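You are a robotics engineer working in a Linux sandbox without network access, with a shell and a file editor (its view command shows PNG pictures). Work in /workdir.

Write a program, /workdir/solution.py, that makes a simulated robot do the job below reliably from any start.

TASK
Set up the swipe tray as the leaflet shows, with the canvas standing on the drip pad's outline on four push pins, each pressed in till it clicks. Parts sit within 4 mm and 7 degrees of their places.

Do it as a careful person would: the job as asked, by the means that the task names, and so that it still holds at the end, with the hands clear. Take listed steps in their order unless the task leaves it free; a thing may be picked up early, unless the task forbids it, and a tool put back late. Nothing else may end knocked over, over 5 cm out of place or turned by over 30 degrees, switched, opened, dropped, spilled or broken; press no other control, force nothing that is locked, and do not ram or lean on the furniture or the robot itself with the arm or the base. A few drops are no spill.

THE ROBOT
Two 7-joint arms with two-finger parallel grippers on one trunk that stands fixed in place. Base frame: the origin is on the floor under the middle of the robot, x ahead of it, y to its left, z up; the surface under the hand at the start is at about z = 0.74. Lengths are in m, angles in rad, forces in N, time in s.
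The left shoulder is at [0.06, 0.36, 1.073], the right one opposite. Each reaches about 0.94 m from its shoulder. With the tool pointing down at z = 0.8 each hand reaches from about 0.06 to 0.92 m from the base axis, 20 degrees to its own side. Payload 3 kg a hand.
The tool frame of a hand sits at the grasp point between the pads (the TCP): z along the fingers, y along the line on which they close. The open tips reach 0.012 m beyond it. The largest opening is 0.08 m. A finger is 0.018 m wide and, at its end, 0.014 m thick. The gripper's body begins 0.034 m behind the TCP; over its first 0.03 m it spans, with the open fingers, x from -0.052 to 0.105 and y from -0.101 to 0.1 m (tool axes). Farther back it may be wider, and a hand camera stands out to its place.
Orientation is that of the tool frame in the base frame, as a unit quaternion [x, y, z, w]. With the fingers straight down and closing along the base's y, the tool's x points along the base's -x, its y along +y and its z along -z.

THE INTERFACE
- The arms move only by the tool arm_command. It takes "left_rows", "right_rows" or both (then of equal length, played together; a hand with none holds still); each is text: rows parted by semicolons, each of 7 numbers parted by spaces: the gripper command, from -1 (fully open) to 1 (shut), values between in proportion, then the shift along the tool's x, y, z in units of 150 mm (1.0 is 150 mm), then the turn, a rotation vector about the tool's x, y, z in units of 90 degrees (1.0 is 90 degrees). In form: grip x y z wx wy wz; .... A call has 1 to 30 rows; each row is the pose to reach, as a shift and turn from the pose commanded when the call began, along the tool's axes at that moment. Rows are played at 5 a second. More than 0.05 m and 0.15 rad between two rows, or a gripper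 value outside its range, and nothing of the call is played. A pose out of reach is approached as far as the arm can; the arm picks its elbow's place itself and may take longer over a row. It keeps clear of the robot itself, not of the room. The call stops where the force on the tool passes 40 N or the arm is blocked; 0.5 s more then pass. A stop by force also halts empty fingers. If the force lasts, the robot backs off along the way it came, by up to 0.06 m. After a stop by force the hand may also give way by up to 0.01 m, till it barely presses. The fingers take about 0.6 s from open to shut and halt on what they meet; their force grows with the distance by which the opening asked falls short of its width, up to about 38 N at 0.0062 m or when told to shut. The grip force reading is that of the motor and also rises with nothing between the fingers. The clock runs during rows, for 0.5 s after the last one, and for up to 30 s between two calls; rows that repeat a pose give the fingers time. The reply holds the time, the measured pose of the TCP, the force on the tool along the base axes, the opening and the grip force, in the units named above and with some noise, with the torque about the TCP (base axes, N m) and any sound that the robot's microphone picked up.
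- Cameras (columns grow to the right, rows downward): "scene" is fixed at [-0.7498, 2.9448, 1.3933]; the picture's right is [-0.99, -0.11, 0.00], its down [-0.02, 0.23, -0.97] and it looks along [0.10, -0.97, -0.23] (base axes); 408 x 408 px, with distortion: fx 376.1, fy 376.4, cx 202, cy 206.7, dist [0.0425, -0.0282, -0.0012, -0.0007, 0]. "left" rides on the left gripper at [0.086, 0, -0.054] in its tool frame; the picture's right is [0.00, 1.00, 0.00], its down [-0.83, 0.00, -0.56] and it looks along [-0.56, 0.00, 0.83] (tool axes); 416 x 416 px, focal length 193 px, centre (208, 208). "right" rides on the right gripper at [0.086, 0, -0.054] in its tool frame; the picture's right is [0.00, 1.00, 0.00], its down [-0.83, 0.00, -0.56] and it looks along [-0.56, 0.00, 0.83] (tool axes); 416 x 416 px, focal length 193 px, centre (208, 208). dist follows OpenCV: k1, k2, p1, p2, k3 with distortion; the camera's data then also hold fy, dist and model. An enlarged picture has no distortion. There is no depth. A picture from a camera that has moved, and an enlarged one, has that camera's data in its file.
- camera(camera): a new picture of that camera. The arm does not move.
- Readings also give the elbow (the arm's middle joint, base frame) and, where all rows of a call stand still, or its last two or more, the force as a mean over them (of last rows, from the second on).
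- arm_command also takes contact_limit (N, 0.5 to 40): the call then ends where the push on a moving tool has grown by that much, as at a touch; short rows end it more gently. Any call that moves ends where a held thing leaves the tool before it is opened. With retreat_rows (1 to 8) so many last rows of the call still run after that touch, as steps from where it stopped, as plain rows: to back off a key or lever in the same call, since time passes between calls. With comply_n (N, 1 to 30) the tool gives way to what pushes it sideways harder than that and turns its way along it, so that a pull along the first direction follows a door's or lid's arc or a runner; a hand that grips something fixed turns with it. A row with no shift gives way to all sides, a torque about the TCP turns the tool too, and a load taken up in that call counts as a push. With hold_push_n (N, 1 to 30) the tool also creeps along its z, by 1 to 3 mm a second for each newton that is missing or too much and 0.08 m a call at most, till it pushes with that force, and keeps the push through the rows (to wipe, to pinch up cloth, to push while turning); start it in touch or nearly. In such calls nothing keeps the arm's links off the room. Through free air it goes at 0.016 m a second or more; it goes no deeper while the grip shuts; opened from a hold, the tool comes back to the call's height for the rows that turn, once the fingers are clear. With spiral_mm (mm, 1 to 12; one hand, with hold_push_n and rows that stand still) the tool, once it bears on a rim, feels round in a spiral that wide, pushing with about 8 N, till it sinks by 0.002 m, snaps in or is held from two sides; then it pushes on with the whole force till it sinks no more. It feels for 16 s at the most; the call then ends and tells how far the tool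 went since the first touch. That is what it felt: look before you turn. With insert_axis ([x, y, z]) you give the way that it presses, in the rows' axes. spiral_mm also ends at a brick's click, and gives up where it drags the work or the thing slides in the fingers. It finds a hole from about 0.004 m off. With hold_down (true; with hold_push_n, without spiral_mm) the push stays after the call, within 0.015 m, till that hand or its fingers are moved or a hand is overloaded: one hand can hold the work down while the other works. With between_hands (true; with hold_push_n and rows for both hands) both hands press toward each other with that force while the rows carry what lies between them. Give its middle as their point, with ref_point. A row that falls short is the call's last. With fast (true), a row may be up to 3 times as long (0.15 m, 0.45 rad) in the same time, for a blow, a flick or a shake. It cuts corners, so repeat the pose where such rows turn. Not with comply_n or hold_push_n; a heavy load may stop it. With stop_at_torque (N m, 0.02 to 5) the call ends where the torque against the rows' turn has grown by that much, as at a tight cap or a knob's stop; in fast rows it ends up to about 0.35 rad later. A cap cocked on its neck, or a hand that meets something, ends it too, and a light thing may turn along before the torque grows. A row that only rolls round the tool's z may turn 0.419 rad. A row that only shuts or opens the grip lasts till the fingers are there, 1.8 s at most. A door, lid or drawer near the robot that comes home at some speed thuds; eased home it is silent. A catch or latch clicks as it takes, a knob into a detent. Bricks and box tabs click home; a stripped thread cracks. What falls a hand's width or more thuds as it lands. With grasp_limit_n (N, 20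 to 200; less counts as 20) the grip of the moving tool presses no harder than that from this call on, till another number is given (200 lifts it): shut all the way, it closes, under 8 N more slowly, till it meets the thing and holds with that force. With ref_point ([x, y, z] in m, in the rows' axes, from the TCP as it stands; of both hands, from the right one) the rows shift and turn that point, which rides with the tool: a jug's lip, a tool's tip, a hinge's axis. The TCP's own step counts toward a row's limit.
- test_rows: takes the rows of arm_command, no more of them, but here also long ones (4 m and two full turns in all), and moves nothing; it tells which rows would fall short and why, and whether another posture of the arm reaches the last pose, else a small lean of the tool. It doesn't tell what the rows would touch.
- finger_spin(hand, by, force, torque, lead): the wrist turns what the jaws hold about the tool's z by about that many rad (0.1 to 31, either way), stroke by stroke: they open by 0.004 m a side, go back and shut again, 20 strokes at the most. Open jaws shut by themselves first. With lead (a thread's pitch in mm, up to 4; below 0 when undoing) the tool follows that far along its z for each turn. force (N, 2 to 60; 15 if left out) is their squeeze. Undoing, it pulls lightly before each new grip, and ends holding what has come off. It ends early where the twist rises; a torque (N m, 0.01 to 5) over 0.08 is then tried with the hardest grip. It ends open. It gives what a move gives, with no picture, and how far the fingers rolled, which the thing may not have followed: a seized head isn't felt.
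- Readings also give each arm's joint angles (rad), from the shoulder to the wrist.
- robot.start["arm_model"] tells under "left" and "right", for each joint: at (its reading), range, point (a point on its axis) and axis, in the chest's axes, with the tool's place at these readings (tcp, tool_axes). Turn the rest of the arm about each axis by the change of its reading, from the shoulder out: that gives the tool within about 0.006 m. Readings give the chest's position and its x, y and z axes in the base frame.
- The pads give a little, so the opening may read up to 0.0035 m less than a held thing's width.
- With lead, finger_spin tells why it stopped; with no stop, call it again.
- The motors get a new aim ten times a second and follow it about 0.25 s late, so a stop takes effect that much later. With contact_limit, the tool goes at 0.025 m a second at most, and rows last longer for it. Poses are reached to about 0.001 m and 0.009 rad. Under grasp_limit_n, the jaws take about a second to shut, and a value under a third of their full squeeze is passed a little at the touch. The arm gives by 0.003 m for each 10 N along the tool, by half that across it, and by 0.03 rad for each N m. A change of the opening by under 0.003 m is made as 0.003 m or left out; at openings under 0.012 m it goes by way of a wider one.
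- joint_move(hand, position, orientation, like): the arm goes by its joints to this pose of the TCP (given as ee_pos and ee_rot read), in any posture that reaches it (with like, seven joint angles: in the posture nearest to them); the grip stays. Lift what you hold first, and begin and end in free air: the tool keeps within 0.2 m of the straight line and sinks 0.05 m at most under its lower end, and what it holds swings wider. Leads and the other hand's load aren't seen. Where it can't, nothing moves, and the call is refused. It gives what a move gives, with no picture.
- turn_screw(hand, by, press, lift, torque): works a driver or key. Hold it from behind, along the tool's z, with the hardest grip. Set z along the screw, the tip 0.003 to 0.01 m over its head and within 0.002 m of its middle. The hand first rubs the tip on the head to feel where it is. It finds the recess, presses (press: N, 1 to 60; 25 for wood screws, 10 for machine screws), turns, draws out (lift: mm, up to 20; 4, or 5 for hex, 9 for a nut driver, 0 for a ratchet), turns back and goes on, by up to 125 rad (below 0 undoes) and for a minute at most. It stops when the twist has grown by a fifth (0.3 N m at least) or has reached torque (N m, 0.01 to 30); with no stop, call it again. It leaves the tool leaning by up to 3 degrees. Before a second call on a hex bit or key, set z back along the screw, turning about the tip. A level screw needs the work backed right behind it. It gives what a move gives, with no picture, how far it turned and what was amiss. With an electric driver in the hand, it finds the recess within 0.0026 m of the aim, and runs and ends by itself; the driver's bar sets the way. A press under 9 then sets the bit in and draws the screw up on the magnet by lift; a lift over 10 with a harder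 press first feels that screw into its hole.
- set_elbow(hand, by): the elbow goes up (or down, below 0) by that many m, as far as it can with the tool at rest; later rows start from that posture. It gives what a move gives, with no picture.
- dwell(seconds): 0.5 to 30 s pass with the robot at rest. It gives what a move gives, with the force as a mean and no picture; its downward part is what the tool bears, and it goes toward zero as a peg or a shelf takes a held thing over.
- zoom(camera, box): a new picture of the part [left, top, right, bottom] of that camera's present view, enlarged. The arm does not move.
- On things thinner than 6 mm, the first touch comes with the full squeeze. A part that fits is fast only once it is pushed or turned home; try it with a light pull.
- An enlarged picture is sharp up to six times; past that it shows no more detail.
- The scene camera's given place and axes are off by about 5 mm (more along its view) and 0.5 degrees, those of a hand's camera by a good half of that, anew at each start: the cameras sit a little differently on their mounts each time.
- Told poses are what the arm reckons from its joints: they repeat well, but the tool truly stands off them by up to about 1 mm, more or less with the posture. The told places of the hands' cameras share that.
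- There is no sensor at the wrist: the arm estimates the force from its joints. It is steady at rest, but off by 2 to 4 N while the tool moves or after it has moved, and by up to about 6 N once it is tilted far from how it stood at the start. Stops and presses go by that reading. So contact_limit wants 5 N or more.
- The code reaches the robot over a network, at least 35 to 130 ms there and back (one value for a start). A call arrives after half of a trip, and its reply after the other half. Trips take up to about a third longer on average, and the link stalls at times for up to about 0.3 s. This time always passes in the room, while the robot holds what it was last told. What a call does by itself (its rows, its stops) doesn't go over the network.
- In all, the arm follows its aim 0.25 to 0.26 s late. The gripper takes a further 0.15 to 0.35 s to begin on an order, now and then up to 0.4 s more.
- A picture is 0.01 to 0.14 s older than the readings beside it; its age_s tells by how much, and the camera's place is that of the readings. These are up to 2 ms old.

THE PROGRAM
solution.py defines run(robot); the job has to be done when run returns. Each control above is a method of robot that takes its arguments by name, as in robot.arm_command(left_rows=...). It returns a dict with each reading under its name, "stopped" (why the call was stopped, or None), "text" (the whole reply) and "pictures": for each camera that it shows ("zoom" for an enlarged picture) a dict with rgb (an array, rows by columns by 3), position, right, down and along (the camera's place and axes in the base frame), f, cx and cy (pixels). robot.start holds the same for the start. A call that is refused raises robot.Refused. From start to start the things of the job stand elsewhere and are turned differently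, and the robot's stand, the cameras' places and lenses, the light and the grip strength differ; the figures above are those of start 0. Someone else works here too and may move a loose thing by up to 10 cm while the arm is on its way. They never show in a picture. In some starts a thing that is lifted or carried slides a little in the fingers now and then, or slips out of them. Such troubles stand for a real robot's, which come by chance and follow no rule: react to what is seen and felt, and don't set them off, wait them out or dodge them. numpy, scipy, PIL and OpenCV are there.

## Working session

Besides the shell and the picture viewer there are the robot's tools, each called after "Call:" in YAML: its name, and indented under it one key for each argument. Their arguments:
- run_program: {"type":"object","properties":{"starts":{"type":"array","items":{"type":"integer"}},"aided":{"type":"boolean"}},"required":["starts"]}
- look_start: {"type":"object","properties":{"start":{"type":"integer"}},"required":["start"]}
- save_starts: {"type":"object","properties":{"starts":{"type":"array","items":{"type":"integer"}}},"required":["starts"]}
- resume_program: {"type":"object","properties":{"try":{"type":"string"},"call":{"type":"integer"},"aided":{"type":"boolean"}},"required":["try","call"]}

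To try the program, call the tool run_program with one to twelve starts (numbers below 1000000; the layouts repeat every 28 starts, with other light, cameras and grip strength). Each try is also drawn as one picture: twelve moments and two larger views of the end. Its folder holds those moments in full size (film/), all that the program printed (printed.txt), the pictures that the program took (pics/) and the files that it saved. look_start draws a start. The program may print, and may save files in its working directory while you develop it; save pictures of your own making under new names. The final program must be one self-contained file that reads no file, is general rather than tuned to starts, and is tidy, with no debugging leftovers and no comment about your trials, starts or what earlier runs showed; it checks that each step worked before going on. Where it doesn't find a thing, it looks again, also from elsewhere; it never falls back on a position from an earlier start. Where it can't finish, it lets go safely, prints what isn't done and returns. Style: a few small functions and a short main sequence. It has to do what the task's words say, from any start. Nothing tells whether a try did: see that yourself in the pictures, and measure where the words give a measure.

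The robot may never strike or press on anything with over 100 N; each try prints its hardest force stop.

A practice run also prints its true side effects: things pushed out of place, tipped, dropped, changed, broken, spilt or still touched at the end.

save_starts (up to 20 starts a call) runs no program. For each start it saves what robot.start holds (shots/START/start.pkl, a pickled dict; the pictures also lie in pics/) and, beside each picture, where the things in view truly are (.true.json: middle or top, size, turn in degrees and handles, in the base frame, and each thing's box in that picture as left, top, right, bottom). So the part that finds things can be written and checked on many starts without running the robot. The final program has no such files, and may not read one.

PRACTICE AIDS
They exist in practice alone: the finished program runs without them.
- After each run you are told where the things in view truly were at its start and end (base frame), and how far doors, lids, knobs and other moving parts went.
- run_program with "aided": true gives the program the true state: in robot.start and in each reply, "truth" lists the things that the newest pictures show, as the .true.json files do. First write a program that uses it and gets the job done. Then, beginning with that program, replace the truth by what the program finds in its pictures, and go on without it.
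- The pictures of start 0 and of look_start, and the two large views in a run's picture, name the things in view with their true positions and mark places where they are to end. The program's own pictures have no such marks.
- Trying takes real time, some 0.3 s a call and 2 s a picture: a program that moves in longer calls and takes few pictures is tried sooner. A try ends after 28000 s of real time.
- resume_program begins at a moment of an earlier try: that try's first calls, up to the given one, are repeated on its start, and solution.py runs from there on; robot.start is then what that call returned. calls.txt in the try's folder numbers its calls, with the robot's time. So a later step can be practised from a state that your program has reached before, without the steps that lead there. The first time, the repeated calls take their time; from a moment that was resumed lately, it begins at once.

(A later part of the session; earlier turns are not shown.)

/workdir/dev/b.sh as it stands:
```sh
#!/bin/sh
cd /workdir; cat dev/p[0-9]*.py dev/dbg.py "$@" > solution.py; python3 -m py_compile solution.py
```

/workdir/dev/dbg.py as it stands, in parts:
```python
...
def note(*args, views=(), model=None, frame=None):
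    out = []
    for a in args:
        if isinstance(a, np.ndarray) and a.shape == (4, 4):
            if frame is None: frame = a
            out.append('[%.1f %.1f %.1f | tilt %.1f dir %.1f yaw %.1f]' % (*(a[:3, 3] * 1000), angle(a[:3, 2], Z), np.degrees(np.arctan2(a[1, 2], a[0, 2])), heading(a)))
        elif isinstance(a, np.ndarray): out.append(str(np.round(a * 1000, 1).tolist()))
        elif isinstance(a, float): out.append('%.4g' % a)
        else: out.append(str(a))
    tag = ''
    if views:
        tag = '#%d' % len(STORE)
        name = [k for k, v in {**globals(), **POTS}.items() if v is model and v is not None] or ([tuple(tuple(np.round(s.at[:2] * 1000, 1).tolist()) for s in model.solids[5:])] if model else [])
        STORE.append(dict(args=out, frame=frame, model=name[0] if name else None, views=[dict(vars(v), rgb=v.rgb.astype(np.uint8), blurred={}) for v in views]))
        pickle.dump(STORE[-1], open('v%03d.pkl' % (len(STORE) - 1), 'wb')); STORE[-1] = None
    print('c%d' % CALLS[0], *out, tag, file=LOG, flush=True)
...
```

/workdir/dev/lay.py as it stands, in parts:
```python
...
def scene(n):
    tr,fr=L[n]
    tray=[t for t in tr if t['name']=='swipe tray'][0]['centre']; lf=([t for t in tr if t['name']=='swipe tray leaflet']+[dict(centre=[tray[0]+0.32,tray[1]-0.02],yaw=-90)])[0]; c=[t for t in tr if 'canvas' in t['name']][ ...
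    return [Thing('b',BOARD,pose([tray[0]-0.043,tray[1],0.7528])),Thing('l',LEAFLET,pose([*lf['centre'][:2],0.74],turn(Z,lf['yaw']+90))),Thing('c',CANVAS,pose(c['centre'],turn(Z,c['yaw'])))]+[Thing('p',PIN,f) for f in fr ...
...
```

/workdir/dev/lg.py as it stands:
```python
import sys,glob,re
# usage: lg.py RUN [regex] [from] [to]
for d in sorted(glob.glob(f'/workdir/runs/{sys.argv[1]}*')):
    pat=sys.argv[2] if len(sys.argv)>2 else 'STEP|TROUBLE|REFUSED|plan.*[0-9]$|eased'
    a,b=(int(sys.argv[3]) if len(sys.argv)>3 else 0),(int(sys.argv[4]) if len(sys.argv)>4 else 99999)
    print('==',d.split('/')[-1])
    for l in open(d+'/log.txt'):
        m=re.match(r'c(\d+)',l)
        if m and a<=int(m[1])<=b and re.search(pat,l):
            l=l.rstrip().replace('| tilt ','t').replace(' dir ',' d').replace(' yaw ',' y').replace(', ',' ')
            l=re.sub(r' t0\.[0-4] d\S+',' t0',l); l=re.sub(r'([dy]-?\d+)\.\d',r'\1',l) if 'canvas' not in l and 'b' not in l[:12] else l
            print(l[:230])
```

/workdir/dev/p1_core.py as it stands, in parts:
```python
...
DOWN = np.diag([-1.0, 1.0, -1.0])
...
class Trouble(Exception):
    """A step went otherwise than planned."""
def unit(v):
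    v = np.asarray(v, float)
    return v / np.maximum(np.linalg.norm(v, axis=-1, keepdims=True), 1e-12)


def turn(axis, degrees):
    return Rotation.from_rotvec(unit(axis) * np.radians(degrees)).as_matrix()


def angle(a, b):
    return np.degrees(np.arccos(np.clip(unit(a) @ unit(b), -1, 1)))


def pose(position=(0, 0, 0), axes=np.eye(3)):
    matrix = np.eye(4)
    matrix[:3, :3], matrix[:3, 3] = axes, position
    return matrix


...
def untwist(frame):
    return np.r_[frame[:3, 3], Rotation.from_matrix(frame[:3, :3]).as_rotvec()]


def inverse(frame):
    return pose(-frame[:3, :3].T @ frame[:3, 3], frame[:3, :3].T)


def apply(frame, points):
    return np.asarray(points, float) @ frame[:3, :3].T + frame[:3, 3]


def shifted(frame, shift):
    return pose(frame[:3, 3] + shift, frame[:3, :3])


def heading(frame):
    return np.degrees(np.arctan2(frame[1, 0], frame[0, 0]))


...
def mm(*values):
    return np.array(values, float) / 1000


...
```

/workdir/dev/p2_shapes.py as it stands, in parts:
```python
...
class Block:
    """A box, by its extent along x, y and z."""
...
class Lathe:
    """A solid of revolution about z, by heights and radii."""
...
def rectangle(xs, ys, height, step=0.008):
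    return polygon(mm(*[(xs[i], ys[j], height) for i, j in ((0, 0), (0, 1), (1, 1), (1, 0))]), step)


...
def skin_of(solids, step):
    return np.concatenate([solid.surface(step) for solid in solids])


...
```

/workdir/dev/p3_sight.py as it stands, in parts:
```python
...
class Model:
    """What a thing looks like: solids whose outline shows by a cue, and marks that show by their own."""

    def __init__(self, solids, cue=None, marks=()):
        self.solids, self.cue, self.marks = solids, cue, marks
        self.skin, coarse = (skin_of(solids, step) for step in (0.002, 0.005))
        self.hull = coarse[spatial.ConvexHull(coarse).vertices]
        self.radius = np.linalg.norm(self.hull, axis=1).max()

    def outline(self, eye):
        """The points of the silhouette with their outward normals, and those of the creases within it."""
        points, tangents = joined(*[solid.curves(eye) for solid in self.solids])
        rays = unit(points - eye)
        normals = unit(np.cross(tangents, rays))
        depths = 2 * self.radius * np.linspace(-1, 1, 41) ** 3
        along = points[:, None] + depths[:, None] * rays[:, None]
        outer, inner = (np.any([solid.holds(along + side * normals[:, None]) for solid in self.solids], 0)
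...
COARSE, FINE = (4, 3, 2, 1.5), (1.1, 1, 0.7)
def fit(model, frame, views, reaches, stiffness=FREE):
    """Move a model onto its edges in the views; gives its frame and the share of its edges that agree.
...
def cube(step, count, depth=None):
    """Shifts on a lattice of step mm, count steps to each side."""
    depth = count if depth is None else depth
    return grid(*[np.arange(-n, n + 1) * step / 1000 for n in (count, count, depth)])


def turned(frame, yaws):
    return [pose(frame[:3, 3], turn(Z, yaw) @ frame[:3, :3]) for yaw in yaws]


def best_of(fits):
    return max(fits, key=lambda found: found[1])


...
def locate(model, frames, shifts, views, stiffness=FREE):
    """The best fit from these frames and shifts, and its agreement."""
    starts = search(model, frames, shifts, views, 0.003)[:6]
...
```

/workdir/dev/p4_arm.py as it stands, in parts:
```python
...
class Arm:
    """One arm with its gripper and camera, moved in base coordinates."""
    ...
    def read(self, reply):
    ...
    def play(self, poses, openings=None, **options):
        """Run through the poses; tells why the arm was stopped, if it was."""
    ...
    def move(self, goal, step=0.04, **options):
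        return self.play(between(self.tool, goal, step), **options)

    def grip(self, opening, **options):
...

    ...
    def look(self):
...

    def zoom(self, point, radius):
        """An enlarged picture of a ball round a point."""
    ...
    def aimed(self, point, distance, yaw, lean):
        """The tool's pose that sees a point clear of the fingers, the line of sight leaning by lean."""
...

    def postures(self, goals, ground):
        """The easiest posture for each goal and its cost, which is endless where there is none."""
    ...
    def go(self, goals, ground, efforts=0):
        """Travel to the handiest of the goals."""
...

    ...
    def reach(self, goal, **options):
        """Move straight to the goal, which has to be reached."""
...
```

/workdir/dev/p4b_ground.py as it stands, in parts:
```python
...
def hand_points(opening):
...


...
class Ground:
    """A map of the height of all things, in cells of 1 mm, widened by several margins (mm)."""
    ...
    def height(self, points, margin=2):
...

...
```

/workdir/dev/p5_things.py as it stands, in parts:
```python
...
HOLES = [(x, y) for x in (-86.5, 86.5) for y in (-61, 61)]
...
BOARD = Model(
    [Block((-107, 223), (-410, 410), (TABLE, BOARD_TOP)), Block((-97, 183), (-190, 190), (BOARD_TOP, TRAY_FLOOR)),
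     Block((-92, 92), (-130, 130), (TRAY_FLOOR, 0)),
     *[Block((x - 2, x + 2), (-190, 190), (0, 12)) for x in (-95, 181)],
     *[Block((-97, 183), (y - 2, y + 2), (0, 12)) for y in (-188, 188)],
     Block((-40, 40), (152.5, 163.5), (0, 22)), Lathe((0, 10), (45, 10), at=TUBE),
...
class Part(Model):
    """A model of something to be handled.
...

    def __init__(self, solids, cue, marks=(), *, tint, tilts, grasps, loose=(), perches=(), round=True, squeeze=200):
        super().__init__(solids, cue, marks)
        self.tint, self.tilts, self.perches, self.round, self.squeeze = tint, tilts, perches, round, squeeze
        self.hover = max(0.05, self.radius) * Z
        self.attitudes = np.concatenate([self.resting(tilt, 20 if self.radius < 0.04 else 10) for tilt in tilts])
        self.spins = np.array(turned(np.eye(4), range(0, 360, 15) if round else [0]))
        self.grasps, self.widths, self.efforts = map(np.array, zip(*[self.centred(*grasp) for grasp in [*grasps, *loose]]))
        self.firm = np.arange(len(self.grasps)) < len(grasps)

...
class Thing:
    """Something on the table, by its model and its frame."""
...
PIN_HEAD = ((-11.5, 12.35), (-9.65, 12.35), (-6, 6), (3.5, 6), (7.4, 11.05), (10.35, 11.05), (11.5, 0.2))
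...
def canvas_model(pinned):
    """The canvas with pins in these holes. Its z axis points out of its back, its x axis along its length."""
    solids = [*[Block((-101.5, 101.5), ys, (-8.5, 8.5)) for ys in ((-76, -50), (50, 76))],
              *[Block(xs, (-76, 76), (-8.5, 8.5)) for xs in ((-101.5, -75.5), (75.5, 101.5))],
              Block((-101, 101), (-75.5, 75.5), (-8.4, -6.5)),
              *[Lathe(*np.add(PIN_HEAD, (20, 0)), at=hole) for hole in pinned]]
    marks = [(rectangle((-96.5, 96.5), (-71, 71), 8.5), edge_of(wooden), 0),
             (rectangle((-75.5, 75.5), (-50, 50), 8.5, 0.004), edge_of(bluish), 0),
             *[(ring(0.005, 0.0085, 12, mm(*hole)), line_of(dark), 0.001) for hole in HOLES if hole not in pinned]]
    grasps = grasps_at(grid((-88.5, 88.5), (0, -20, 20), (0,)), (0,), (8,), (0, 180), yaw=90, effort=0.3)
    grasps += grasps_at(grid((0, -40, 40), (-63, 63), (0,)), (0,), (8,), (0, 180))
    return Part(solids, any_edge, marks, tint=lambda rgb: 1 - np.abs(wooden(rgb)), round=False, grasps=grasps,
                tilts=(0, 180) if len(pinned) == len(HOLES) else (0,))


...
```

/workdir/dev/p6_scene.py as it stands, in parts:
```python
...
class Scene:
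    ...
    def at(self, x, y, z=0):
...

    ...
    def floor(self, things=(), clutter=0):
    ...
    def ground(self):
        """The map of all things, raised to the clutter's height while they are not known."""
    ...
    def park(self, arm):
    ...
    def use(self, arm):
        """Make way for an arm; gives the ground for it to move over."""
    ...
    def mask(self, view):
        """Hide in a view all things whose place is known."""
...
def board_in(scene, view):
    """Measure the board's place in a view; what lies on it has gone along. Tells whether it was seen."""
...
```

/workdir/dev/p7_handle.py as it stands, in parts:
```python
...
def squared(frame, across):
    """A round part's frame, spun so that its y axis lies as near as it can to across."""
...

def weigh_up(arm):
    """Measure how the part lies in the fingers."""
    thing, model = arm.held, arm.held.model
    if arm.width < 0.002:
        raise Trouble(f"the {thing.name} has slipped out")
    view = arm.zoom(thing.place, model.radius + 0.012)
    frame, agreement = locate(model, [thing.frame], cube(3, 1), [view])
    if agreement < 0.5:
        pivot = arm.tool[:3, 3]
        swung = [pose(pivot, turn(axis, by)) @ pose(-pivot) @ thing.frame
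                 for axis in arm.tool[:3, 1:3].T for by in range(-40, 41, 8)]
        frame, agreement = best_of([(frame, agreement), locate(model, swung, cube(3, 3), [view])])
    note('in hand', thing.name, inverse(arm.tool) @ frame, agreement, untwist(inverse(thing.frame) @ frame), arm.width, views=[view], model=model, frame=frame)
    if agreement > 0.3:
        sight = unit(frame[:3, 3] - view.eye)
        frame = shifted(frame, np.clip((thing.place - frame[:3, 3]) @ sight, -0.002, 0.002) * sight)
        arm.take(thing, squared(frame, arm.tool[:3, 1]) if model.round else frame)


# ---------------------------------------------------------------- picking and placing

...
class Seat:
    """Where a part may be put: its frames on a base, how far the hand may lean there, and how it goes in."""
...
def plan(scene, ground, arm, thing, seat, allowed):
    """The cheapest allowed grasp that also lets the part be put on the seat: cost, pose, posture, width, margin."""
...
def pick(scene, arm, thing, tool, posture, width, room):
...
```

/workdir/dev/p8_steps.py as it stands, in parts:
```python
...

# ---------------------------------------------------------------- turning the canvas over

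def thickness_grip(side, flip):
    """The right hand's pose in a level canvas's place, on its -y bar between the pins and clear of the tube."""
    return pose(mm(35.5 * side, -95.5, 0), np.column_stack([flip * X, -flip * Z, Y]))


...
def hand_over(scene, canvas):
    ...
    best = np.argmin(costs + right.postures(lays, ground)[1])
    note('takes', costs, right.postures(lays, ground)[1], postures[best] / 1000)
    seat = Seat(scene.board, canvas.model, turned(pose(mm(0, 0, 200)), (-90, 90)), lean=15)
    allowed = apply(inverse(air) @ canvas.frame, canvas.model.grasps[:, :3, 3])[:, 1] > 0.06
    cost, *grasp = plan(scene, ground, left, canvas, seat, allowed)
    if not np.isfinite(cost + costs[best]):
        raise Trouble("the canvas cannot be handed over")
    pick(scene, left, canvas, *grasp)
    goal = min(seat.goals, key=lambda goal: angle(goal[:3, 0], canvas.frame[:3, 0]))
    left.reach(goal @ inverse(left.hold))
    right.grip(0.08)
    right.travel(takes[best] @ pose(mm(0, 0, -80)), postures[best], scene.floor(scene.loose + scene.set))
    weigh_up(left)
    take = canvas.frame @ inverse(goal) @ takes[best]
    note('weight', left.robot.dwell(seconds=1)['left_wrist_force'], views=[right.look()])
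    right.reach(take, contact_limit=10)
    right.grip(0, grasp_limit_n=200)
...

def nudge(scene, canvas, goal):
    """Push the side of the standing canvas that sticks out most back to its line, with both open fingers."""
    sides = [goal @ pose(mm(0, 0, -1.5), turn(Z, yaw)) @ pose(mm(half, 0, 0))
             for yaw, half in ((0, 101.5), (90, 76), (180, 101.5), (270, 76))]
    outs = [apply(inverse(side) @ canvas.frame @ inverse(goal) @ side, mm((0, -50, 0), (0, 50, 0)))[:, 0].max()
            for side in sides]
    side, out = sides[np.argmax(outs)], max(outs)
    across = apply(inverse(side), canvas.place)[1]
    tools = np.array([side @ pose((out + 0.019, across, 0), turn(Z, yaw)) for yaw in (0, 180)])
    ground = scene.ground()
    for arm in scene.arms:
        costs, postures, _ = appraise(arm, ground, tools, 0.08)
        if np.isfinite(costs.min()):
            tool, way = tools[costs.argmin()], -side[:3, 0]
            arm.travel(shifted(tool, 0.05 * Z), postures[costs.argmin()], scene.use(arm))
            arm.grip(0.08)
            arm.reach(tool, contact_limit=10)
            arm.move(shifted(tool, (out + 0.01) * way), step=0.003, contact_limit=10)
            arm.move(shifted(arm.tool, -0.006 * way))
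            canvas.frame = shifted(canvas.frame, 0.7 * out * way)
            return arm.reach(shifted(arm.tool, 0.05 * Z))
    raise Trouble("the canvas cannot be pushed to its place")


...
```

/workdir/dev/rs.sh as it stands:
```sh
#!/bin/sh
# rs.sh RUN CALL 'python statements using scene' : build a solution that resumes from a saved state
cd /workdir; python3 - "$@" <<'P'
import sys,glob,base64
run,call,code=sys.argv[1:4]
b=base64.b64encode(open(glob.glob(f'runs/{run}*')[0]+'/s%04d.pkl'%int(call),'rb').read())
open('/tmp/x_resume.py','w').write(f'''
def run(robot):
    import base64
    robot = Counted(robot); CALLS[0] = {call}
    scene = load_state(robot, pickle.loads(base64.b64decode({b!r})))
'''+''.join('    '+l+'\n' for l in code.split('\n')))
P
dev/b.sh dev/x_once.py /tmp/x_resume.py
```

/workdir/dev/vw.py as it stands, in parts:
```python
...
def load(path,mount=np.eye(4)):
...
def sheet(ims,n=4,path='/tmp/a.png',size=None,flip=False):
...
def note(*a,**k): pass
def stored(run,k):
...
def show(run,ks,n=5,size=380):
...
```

```bash
cd /workdir; python3 - <<'E'
s=open('dev/p8_steps.py').read()
old=s[s.index('def thickness_grip('):s.index('def nudge(')]
new='''# All these frames and moves are in the board's frame.

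CANVAS_PLACES = turned(pose(mm(0, 0, 31.5), DOWN), (-90, 90))
THICKNESS_GRIP = pose(mm(35.5, -95.5, 31.5), np.column_stack([-X, Z, Y]))
TO_HANDOVER = pose(mm(0, 0, 220), turn(Y, ROLL)) @ pose(mm(0, 0, -31.5))


def tipped(degrees):
    """The move that tips the standing canvas up about the far rim of its +y pins."""
    pivot = mm(0, 97.5, 1.15)
    return pose(pivot * [1, 1, 0], turn(X, -degrees)) @ pose(-pivot)


def spatula_path():
    """Poses that lower the tipped canvas on the lower finger of the open hand and draw that out from under it."""
    path = []
    for degrees, pitch, along in np.linspace((15.8, 25, -3.5), (-0.5, 45, 6), 24):
        edge = apply(tipped(degrees), mm(35.5, -101.5, 23))
        axes = turn(X, -pitch) @ THICKNESS_GRIP[:3, :3]
        path.append(pose(edge - axes @ mm(0, -40, along), axes))
    return np.array(path + [shifted(path[-1], mm(0, -8 * k, 6 * k)) for k in (0.5, 1, 2, 3)])


def nearest(frames, frame):
    return min(frames, key=lambda other: angle(other[:3, 0], frame[:3, 0]))


def hand_over(scene, canvas):
    """The left hand lifts the canvas, and the right one takes it across its thickness."""
    left, right, board = scene.left, scene.right, scene.board.frame
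    seat = Seat(scene.board, canvas.model, TO_HANDOVER @ CANVAS_PLACES)
    far_bar = apply(inverse(board) @ canvas.frame, canvas.model.grasps[:, :3, 3])[:, 1] > 0.06
    cost, *grasp = plan(scene, scene.use(left), left, canvas, seat, far_bar)
    if not np.isfinite(cost):
        raise Trouble("the canvas cannot be handed over")
    pick(scene, left, canvas, *grasp)
    goal = nearest(seat.goals, canvas.frame)
    left.reach(goal @ inverse(left.hold))
    take = board @ TO_HANDOVER @ THICKNESS_GRIP
    right.grip(0.08)
    right.go([take @ pose(mm(0, 0, -80))], scene.floor(scene.loose + scene.set))
    weigh_up(left)
    right.reach(canvas.frame @ inverse(goal) @ take, contact_limit=10)
    right.grip(0, grasp_limit_n=200)
    note('taken', right.width, left.force / 1000, right.force / 1000, right.posture / 1000)
    if not 0.012 < right.width < 0.02:
        raise Trouble("the right hand missed the canvas")
    right.take(canvas, canvas.frame)
    left.held = None
    left.grip(0.045)
    left.reach(left.tool @ pose(mm(0, 0, -60)))


def stand_up(scene, canvas):
    """Roll the canvas face up in the right hand and let it down onto its pins."""
    left, right = scene.left, scene.right
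    left.go([left.aimed(scene.at(0, 0, 150), 0.42, yaw, 35) for yaw in (-80, -60, -45)],
            scene.floor(scene.loose + scene.set), np.arange(3))
    right.go([scene.board.frame @ pose(mm(0, 0, 160)) @ THICKNESS_GRIP], scene.ground())
    view = left.zoom(canvas.place, 0.15)
    frame, agreement = locate(canvas.model, turned(canvas.frame, range(-9, 10, 3)), cube(3, 3, 2), [view])
    note('rolled', frame, agreement, frame[:3, 3] - canvas.place, right.posture / 1000, views=[view], model=canvas.model)
    if right.width < 0.01:
        raise Trouble("the canvas has slipped out")
    if agreement > 0.3:
        right.take(canvas, frame)
    board_in(scene, scene.mask(left.look()))
    board = scene.board.frame
    place = nearest(CANVAS_PLACES, inverse(board) @ canvas.frame)
    start = board @ tipped(25) @ place @ inverse(right.hold)
    right.reach(shifted(start, 0.04 * Z))
    note('tipped', start, inverse(board @ tipped(25) @ THICKNESS_GRIP) @ start, views=[left.zoom(scene.at(0, -50, 30), 0.2)])
    right.move(start, step=0.004)
    note('feet', right.force / 1000, views=[left.zoom(scene.at(0, -50, 30), 0.2)])
    right.held, canvas.frame = None, board @ place
    right.play([right.tool] * 12, np.linspace(0.019, 0.08, 12).tolist())
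    note('open', right.force / 1000, views=[left.zoom(scene.at(0, -50, 30), 0.2), right.look()])
    path = board @ spatula_path()
    for part in (path[:12], path[12:24], path[24:]):
        stopped = right.play(part)
        note('spatula', stopped, right.force / 1000, right.tool[:3, 3] - part[-1][:3, 3], views=[left.zoom(scene.at(0, -50, 30), 0.2), right.look()])
    right.reach(shifted(right.tool, 0.1 * Z))


'''
s=s.replace(old,new.replace('ROLL','145')).replace('turning the canvas over\n\n#','turning the canvas over\n#')
s=s.replace("min(seat.goals, key=lambda goal: angle(goal[:3, 0], canvas.frame[:3, 0]))","nearest(seat.goals, canvas.frame)")
open('dev/p8_steps.py','w').write(s)
E
python3 - <<'E'
from dev.vw import *
class Rb: pass
r=Rb(); r.start=pickle.load(open('shots/0/start.pkl','rb')); right=Arm(r,'right')
for bx,by in ((477,-35),(377,-85),(477,115),(577,-35),(577,65),(377,65)):
    B=pose(mm(bx,by,752.8)); g=Ground([Thing('b',BOARD,B)],0.74)
    P=np.array([B@pose(mm(0,0,220),turn(Y,r))@pose(mm(0,0,-31.5))@THICKNESS_GRIP@pose(mm(0,0,-b)) for r,b in ((145,0),(145,80),(215,0),(215,80))]+[B@pose(mm(0,0,160))@THICKNESS_GRIP])
    q,c=right.postures(P,g)
    print(bx,by,np.round(c,2),np.round(q[:,6],1), np.round(q[:,3],1))
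f,b=hand_points(0.08)
for t in [tipped(25)@THICKNESS_GRIP,*spatula_path()[[0,8,16,20,23,24,25,27]]]:
    print([round(1000*(apply(B@t,p)[:,2]-g.height(apply(B@t,p),m)).min(),1) for p in (f,b) for m in (2,4,8)])
E
```

```text
477 -35 [0.76 0.69 1.49 1.21 0.71] [ 1.3  1.3 -2.9 -2.9 -1.2] [2.6 2.6 2.7 2.7 2.4]
377 -85 [1.   0.75  inf 1.91 0.71] [ 1.2  1.2 -2.8 -3.2 -1.3] [2.9 2.8 3.  2.9 2.7]
477 115 [0.89 0.82  inf 2.08 0.81] [ 1.3  1.3 -2.4 -2.7 -1.2] [2.4 2.5 2.6 2.7 2.3]
577 -35 [0.79 0.74 2.22 2.16 0.68] [ 1.4  1.4 -3.5 -3.5 -1. ] [2.3 2.3 2.3 2.3 2. ]
577 65 [0.85 0.8  2.16 2.21 0.73] [ 1.4  1.4 -3.5 -3.5 -1. ] [2.2 2.3 2.2 2.3 2. ]
377 65 [1.02 1.08  inf  inf 0.85] [ 1.2  1.2 -1.9 -2.5 -1.3] [2.8 2.9 2.8 3.  2.6]
[np.float64(54.4), np.float64(54.4), np.float64(54.4), np.float64(30.8), np.float64(30.8), np.float64(-10.8)]
[np.float64(55.4), np.float64(55.4), np.float64(55.4), np.float64(31.7), np.float64(31.7), np.float64(-9.9)]
[np.float64(37.7), np.float64(37.7), np.float64(37.7), np.float64(22.0), np.float64(22.0), np.float64(-23.8)]
[np.float64(20.4), np.float64(20.4), np.float64(20.4), np.float64(12.4), np.float64(12.4), np.float64(-33.0)]
[np.float64(12.0), np.float64(12.0), np.float64(12.0), np.float64(8.5), np.float64(2.4), np.float64(-30.0)]
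[np.float64(5.8), np.float64(5.8), np.float64(5.8), np.float64(-0.5), np.float64(-0.5), np.float64(-33.4)]
[np.float64(8.8), np.float64(8.8), np.float64(8.8), np.float64(2.5), np.float64(2.5), np.float64(-23.4)]
[np.float64(11.8), np.float64(11.8), np.float64(11.8), np.float64(-1.4), np.float64(-1.4), np.float64(-13.4)]
[np.float64(24.6), np.float64(23.8), np.float64(23.8), np.float64(24.6), np.float64(17.6), np.float64(12.6)]
```

```bash
cd /workdir; python3 - <<'E'
s=open('dev/p8_steps.py').read()
s=s.replace('''    start = board @ tipped(25) @ place @ inverse(right.hold)
''','''    start = tipped(25) @ place @ inverse(right.hold)
    start[0, 3] = max(start[0, 3], THICKNESS_GRIP[0, 3])
    start, path = board @ start, board @ pose((start - THICKNESS_GRIP)[0, 3] * X) @ spatula_path()
''').replace("    path = board @ spatula_path()\n","")
open('dev/p8_steps.py','w').write(s)
E
dev/rs.sh 018 342 'global TRIES; TRIES = 1
persist(scene, stand_canvas)
save_state(scene)'
```

```text
(no output)
```

Call:
resume_program:
  try: "018_start0"
  call: 342

```text
start 0: the program ran to its end; ended at 704 s after 55 calls; force stops 1, the hardest at 40 N; side effects: none; picture: runs/019_start0/film.png
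truly, at the start (base frame, m): small blank canvas middle [0.49, 0.27, 0.757], turned 0.0 degrees; white paint pot middle [0.516, -0.283, 0.771], turned 25.0 degrees; copper paint pot middle [0.749, -0.365, 0.761], turned 46.0 degrees; teal paint pot middle [0.608, -0.362, 0.771], turned -77.0 degrees; navy paint pot middle [0.398, -0.299, 0.771], turned -76.0 degrees; umber paint pot middle [0.519, -0.419, 0.771], turned 114.0 degrees; swipe card middle [0.667, -0.3, 0.787], turned 0.0 degrees; dotting stylus middle [0.665, -0.396, 0.814], turned -90.0 degrees; giant push pin middle [0.512, 0.399, 0.752], turned 14.0 degrees; giant push pin middle [0.652, 0.423, 0.752], turned 70.0 degrees; giant push pin middle [0.671, 0.253, 0.761], turned -122.0 degrees; giant push pin middle [0.719, 0.332, 0.756], turned -25.0 degrees; swipe tray middle [0.52, -0.035, 0.773], turned -90.0 degrees; swipe board middle [0.535, -0.035, 0.767], turned -90.0 degrees; swipe tray leaflet middle [0.869, -0.048, 0.873], turned -91.0 degrees
truly, at the end (base frame, m): small blank canvas middle [0.477, -0.035, 0.785], turned -90.0 degrees; white paint pot middle [0.516, -0.283, 0.771], turned 25.0 degrees; copper paint pot middle [0.749, -0.365, 0.761], turned 46.0 degrees; teal paint pot middle [0.608, -0.362, 0.771], turned -77.0 degrees; navy paint pot middle [0.398, -0.299, 0.771], turned -76.0 degrees; umber paint pot middle [0.519, -0.419, 0.771], turned 114.0 degrees; yellow paint pot middle [0.398, -0.486, 0.761], turned -161.0 degrees; swipe card middle [0.667, -0.3, 0.787], turned 0.0 degrees; dotting stylus middle [0.665, -0.396, 0.814], turned -90.0 degrees; giant push pin middle [0.539, -0.121, 0.77], turned 34.0 degrees; giant push pin middle [0.416, 0.051, 0.77], turned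 90.0 degrees; giant push pin middle [0.417, -0.122, 0.77], turned 30.0 degrees; giant push pin middle [0.538, 0.051, 0.77], turned 0.0 degrees; swipe tray middle [0.52, -0.035, 0.773], turned -90.0 degrees; swipe board middle [0.535, -0.035, 0.767], turned -90.0 degrees; swipe tray leaflet middle [0.869, -0.048, 0.873], turned -91.0 degrees
```

```bash
cd /workdir; python3 dev/lg.py 019 .
```

```text
== 019_start0
c342 STEP stand_canvas 0 1.157
c346 inspect canvas [476.1 -35.4 761.1 t0 y90.0] 0.6894 [-0.1 -0.1 -0.3] #0
c349 confirm canvas [476.1 -35.0 761.1 t0 y90.0] 0.6701 [0.0 0.3 0.0] #1
c350     arm_command ['stopped in row 4 (left hand): the force on the tool changed by as much']
c351 gripped left canvas [496.4 53.6 770.0 t179.4 d143.1 y-180.0] [20.3 -89.0 8.5 t179.7 d47.3 y90.0] 0.026 0.0247 4
c353 in hand canvas [20.0 -88.1 8.0 t179.9 d39.1 y89.9] 0.5222 [0.9 -0.2 0.5 2.4 -2.9 1.4] 0.0247 #2
c357 in hand canvas [20.9 -87.9 9.5 t179.1 d-93.2 y90.3] 0.5403 [0.8 1.3 -1.1 2.0 -17.4 -7.6] 0.0247 #3
c359 taken 0.0167 [-0.4 1.1 -2.9] [-1.7 -1.0 -0.8] [-0.1 0.2 0.2 2.6 1.6 1.5 1.3]
c364 rolled [473.7 -42.6 942.5 t177.0 d63 y90] 0.325 [-3.0 -7.2 -1.0] [-0.1 0.4 0.2 2.4 1.6 1.5 -1.2] #4
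c365 board [476.3 -36.3 752.8 t0 y0.1] 0.7157 [-0.3 -0.7 0.0]
c367 tipped [513.8 -92.8 863.3 t118.1 d89 y179] [-1.9 4.7 6.7 t3.2 d-102 y1] #5
c369 feet [-1.0 0.0 4.0] #6
c372 open [-0.4 1.7 -1.7] #7
c375 spatula None [1.0 0.7 0.2] [-0.6 -0.3 -0.7] #8
c378 spatula None [-0.5 1.5 1.9] [-0.2 -0.5 0.4] #9
c381 spatula None [1.3 3.3 -2.0] [-0.2 0.7 -0.0] #10
c387 inspect canvas [477.4 -27.2 784.2 t179.7 d24.6 y90.6] 0.475 [1.1 9.1 -0.1] #11
c397 inspect canvas [476.6 -35.7 784.0 t180.0 d24.9 y90.0] 0.4723 [-0.7 -1.9 -0.1] #12
```

```bash
cd /workdir; python3 - <<'E'
from dev.vw import *
show('019',[4,5,6,7,8,9,10,11],5,320)
E
```

```text
(no output)
```

View /tmp/a.png

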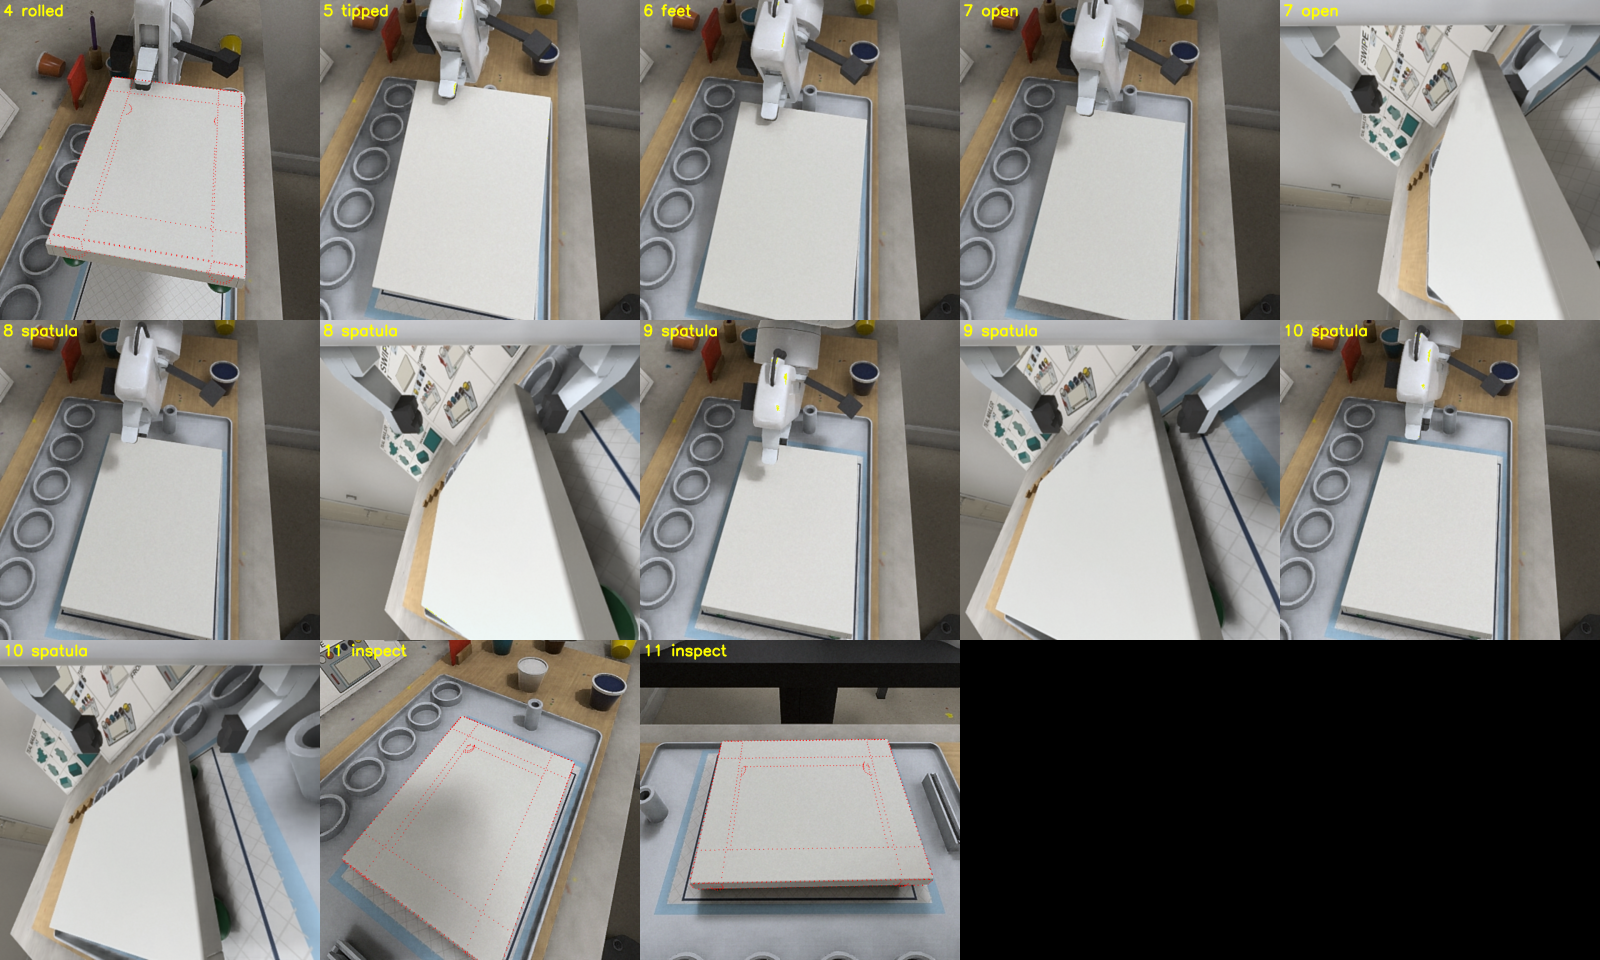

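```bash
cd /workdir; python3 - <<'E'
s=open('dev/p3_sight.py').read()
s=s.replace('''    """What a thing looks like: solids whose outline shows by a cue, and marks that show by their own."""

    def __init__(self, solids, cue=None, marks=()):
        self.solids, self.cue, self.marks = solids, cue, marks
        self.skin, coarse = (skin_of(solids, step) for step in (0.002, 0.005))
''','''    """What a thing looks like: solids whose outline shows by a cue, and marks that show by their own.

    A hollow thing gives the solids that it truly consists of as its walls."""

    def __init__(self, solids, cue=None, marks=(), walls=None):
        self.solids, self.cue, self.marks = solids, cue, marks
        self.skin, coarse = skin_of(walls or solids, 0.002), skin_of(solids, 0.005)
''')
open('dev/p3_sight.py','w').write(s)
s=open('dev/p5_things.py').read()
s=s.replace('''    def __init__(self, solids, cue, marks=(), *, tint, tilts, grasps, loose=(), perches=(), round=True, squeeze=200):
        super().__init__(solids, cue, marks)''','''    def __init__(self, *looks, tint, tilts, grasps, loose=(), perches=(), round=True, squeeze=200):
        super().__init__(*looks)''')
old=s[s.index('    solids = [*[Block((-101.5, 101.5), ys'):s.index('    marks = [(rectangle((-96.5')]
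s=s.replace(old,'''    pins = [Lathe(*np.add(PIN_HEAD, (20, 0)), at=hole) for hole in pinned]
    solids = [Block((-101.5, 101.5), (-76, 76), (-8.5, 8.5)), *pins]
    walls = [*[Block((-101.5, 101.5), ys, (-8.5, 8.5)) for ys in ((-76, -50), (50, 76))],
             *[Block(xs, (-76, 76), (-8.5, 8.5)) for xs in ((-101.5, -75.5), (75.5, 101.5))],
             Block((-101.5, 101.5), (-76, 76), (-8.5, -6.5)), *pins]
''').replace("return Part(solids, any_edge, marks, tint","return Part(solids, any_edge, marks, walls, tint")
open('dev/p5_things.py','w').write(s)
s=open('dev/dbg.py').read(); s=s.replace("model.solids[5:]","model.solids[1:]"); open('dev/dbg.py','w').write(s)
E
python3 - <<'E'
from dev.vw import *
ims=[]
for run,k in (('019',4),('018',85),('019',11),('019',12),('019',0),('019',1),('019',2),('019',3),('017',8),('017',11),('017',24),('017',35)):
    d=stored(run,k); m=d['model'] or canvas_model(tuple(HOLES))
    if run=='017': m=canvas_model(())
    f0=d['frame']
    if (run,k)==('019',4): f0=pose(mm(476.7,-35.4,943.5),turn(Z,90)@DOWN)
    t=time.time(); f,a=locate(m,turned(f0,range(-9,10,3)),cube(3,3,2),d['views'])
    print(run,k,d['args'][:4],'->',np.round(f[:3,3]*1000,1),round(angle(f[:3,2],Z),1),round(heading(f),1),round(a,2),round(time.time()-t,1))
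    ims.append(big(d['views'][0],m,f))
sheet(ims[:8],4,size=380,flip=True)
E
```

```text
019 4 ['rolled', '[473.7 -42.6 942.5 | tilt 177.0 dir 63.1 yaw 90.8]', '0.325', '[-3.0, -7.2, -1.0]'] -> [473.7 -40.7 945.4] 176.4 -90.5 0.52 1.5
018 85 ['rolled', '[473.0 -36.8 954.1 | tilt 179.4 dir 2.3 yaw 89.7]', '0.5243', '[-4.1, -1.2, 1.1]'] -> [473.1 -36.6 953.7] 179.3 89.7 0.82 1.4
019 11 ['inspect', 'canvas', '[477.4 -27.2 784.2 | tilt 179.7 dir 24.6 yaw 90.6]', '0.475'] -> [477.4 -27.3 783.8] 179.7 90.6 0.81 4.1
019 12 ['inspect', 'canvas', '[476.6 -35.7 784.0 | tilt 180.0 dir 24.9 yaw 90.0]', '0.4723'] -> [476.3 -35.5 784.2] 179.6 90.0 0.71 3.0
019 0 ['inspect', 'canvas', '[476.1 -35.4 761.1 | tilt 0.3 dir -26.1 yaw 90.0]', '0.6894'] -> [476.  -35.6 761.4] 0.6 90.0 0.69 4.8
019 1 ['confirm', 'canvas', '[476.1 -35.0 761.1 | tilt 0.3 dir -26.1 yaw 90.0]', '0.6701'] -> [476.  -35.2 763.5] 2.1 90.1 0.67 3.2
019 2 ['in hand', 'canvas', '[20.0 -88.1 8.0 | tilt 179.9 dir 39.1 yaw 89.9]', '0.5222'] -> [474.5 -34.5 887.7] 0.4 90.1 0.53 2.7
019 3 ['in hand', 'canvas', '[20.9 -87.9 9.5 | tilt 179.1 dir -93.2 yaw 90.3]', '0.5403'] -> [487.3 -38.7 963.1] 35.6 90.2 0.46 2.3
017 8 ['inspect', 'canvas', '[489.8 269.4 757.4 | tilt 0.1 dir 85.7 yaw 179.9]', '0.744'] -> [489.8 269.5 757.5] 0.1 179.9 0.72 1.4
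017 11 ['in hand', 'canvas', '[0.6 -62.4 8.4 | tilt 179.8 dir 7.4 yaw 0.0]', '0.6211'] -> [488.  270.1 887.6] 3.1 179.9 0.71 1.3
017 24 ['confirm', 'canvas', '[475.1 -34.5 761.6 | tilt 0.4 dir -34.3 yaw 90.1]', '0.6113'] -> [471.9 -26.5 766.5] 9.8 91.9 0.64 0.9
017 35 ['confirm', 'canvas', '[475.3 -35.7 761.6 | tilt 0.4 dir -73.8 yaw 90.4]', '0.5505'] -> [469.3 -27.4 764.2] 1.1 89.6 0.66 0.7
```

View /tmp/a.png

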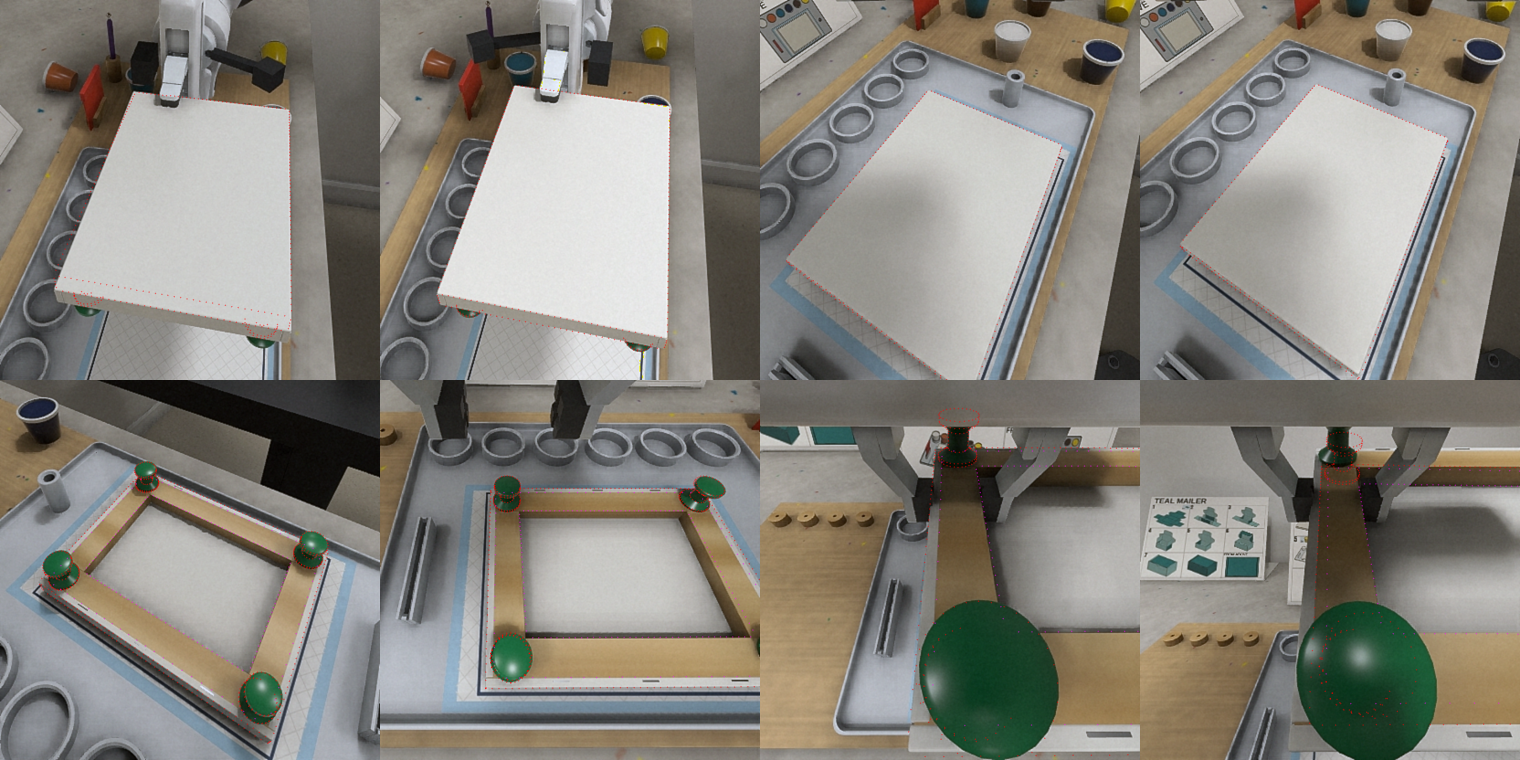

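```bash
cd /workdir; python3 - <<'E'
s=open('dev/p7_handle.py').read()
old=s[s.index('def weigh_up('):s.index('# ---------------------------------------------------------------- picking and placing')]
new='''def weigh_up(arm, views=None):
    """Measure how the part lies in the fingers, by the hand's own camera unless views are given."""
    thing, model = arm.held, arm.held.model
    if arm.width < 0.002:
        raise Trouble(f"the {thing.name} has slipped out")
    views = views or [arm.zoom(thing.place, model.radius + 0.012)]
    frame, agreement = fit(model, thing.frame, views, COARSE[2:] + FINE)
    first = agreement
    if agreement < 0.6:
        pivot = arm.tool[:3, 3]
        swung = [pose(pivot, turn(axis, by)) @ pose(-pivot) @ thing.frame
                 for axis in arm.tool[:3, 1:3].T for by in (*range(-40, 41, 8), -4, 4)]
        frame, agreement = best_of([(frame, agreement + 0.08), locate(model, swung, cube(3, 3), views)])
    note('in hand', thing.name, inverse(arm.tool) @ frame, first, agreement, untwist(inverse(thing.frame) @ frame), arm.width, views=views, model=model, frame=frame)
    if agreement > 0.4:
        sight = unit(frame[:3, 3] - views[0].eye) * (len(views) == 1)
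        frame = shifted(frame, np.clip((thing.place - frame[:3, 3]) @ sight, -0.002, 0.002) * sight)
        arm.take(thing, squared(frame, arm.tool[:3, 1]) if model.round else frame)


'''
s=s.replace(old,new)
open('dev/p7_handle.py','w').write(s)
s=open('dev/p8_steps.py').read()
old=s[s.index('    left.go([left.aimed(scene.at(0, 0, 150)'):s.index('    board_in(scene, scene.mask(left.look()))')]
new='''    scene.park(left)
    right.go([scene.board.frame @ pose(mm(0, 0, 160)) @ THICKNESS_GRIP], scene.ground())
    views = []
    for yaw in (-120, -50):
        left.go([left.aimed(canvas.place, 0.36, yaw + by, 40) for by in (0, 15, -15)],
                scene.floor(scene.loose + scene.set), np.arange(3))
        views.append(left.zoom(canvas.place, 0.15))
    weigh_up(right, views)
'''
s=s.replace(old,new)
import re
s=re.sub(r"    note\('tipped'.*\n","    note('tipped', start, inverse(board @ tipped(25) @ THICKNESS_GRIP) @ start)\n",s)
s=re.sub(r"    note\('feet'.*\n","    note('feet', right.force / 1000)\n",s)
s=re.sub(r"    note\('open'.*\n","",s)
s=re.sub(r"        note\('spatula'.*\n","        note('spatula', stopped, right.force / 1000, right.tool[:3, 3] - part[-1][:3, 3])\n",s)
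open('dev/p8_steps.py','w').write(s)
E
ls runs/019_start0/s*.pkl; tail -2 runs/019_start0/calls.txt
dev/rs.sh 019 397 'for name in SEATS: persist(scene, put_in, name)
save_state(scene)'
```

```text
runs/019_start0/s0342.pkl
runs/019_start0/s0397.pkl
396 704.3 s joint_move
397 704.4 s zoom
```

Call:
resume_program:
  try: "019_start0"
  call: 397

```text
start 0: the program ran to its end; ended at 1169 s after 289 calls; force stops 1, the hardest at 42 N; side effects: sw card is still touched; picture: runs/020_start0/film.png
truly, at the start (base frame, m): small blank canvas middle [0.49, 0.27, 0.757], turned 0.0 degrees; white paint pot middle [0.516, -0.283, 0.771], turned 25.0 degrees; copper paint pot middle [0.749, -0.365, 0.761], turned 46.0 degrees; teal paint pot middle [0.608, -0.362, 0.771], turned -77.0 degrees; navy paint pot middle [0.398, -0.299, 0.771], turned -76.0 degrees; umber paint pot middle [0.519, -0.419, 0.771], turned 114.0 degrees; swipe card middle [0.667, -0.3, 0.787], turned 0.0 degrees; dotting stylus middle [0.665, -0.396, 0.814], turned -90.0 degrees; giant push pin middle [0.512, 0.399, 0.752], turned 14.0 degrees; giant push pin middle [0.652, 0.423, 0.752], turned 70.0 degrees; giant push pin middle [0.671, 0.253, 0.761], turned -122.0 degrees; giant push pin middle [0.719, 0.332, 0.756], turned -25.0 degrees; swipe tray middle [0.52, -0.035, 0.773], turned -90.0 degrees; swipe board middle [0.535, -0.035, 0.767], turned -90.0 degrees; swipe tray leaflet middle [0.869, -0.048, 0.873], turned -91.0 degrees
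truly, at the end (base frame, m): small blank canvas middle [0.478, -0.035, 0.785], turned -90.0 degrees; white paint pot middle [0.62, 0.116, 0.775], turned -20.0 degrees; copper paint pot middle [0.621, 0.055, 0.775], turned 147.0 degrees; teal paint pot middle [0.621, -0.005, 0.775], turned -18.0 degrees; navy paint pot middle [0.621, -0.064, 0.775], turned -92.0 degrees; umber paint pot middle [0.62, -0.124, 0.775], turned 100.0 degrees; yellow paint pot middle [0.62, -0.184, 0.775], turned 56.0 degrees; swipe card middle [0.647, -0.423, 0.962], turned -30.0 degrees; dotting stylus middle [0.667, -0.396, 0.814], turned -91.0 degrees; giant push pin middle [0.539, -0.121, 0.769], turned 34.0 degrees; giant push pin middle [0.417, -0.121, 0.77], turned 30.0 degrees; giant push pin middle [0.538, 0.052, 0.769], turned 0.0 degrees
```

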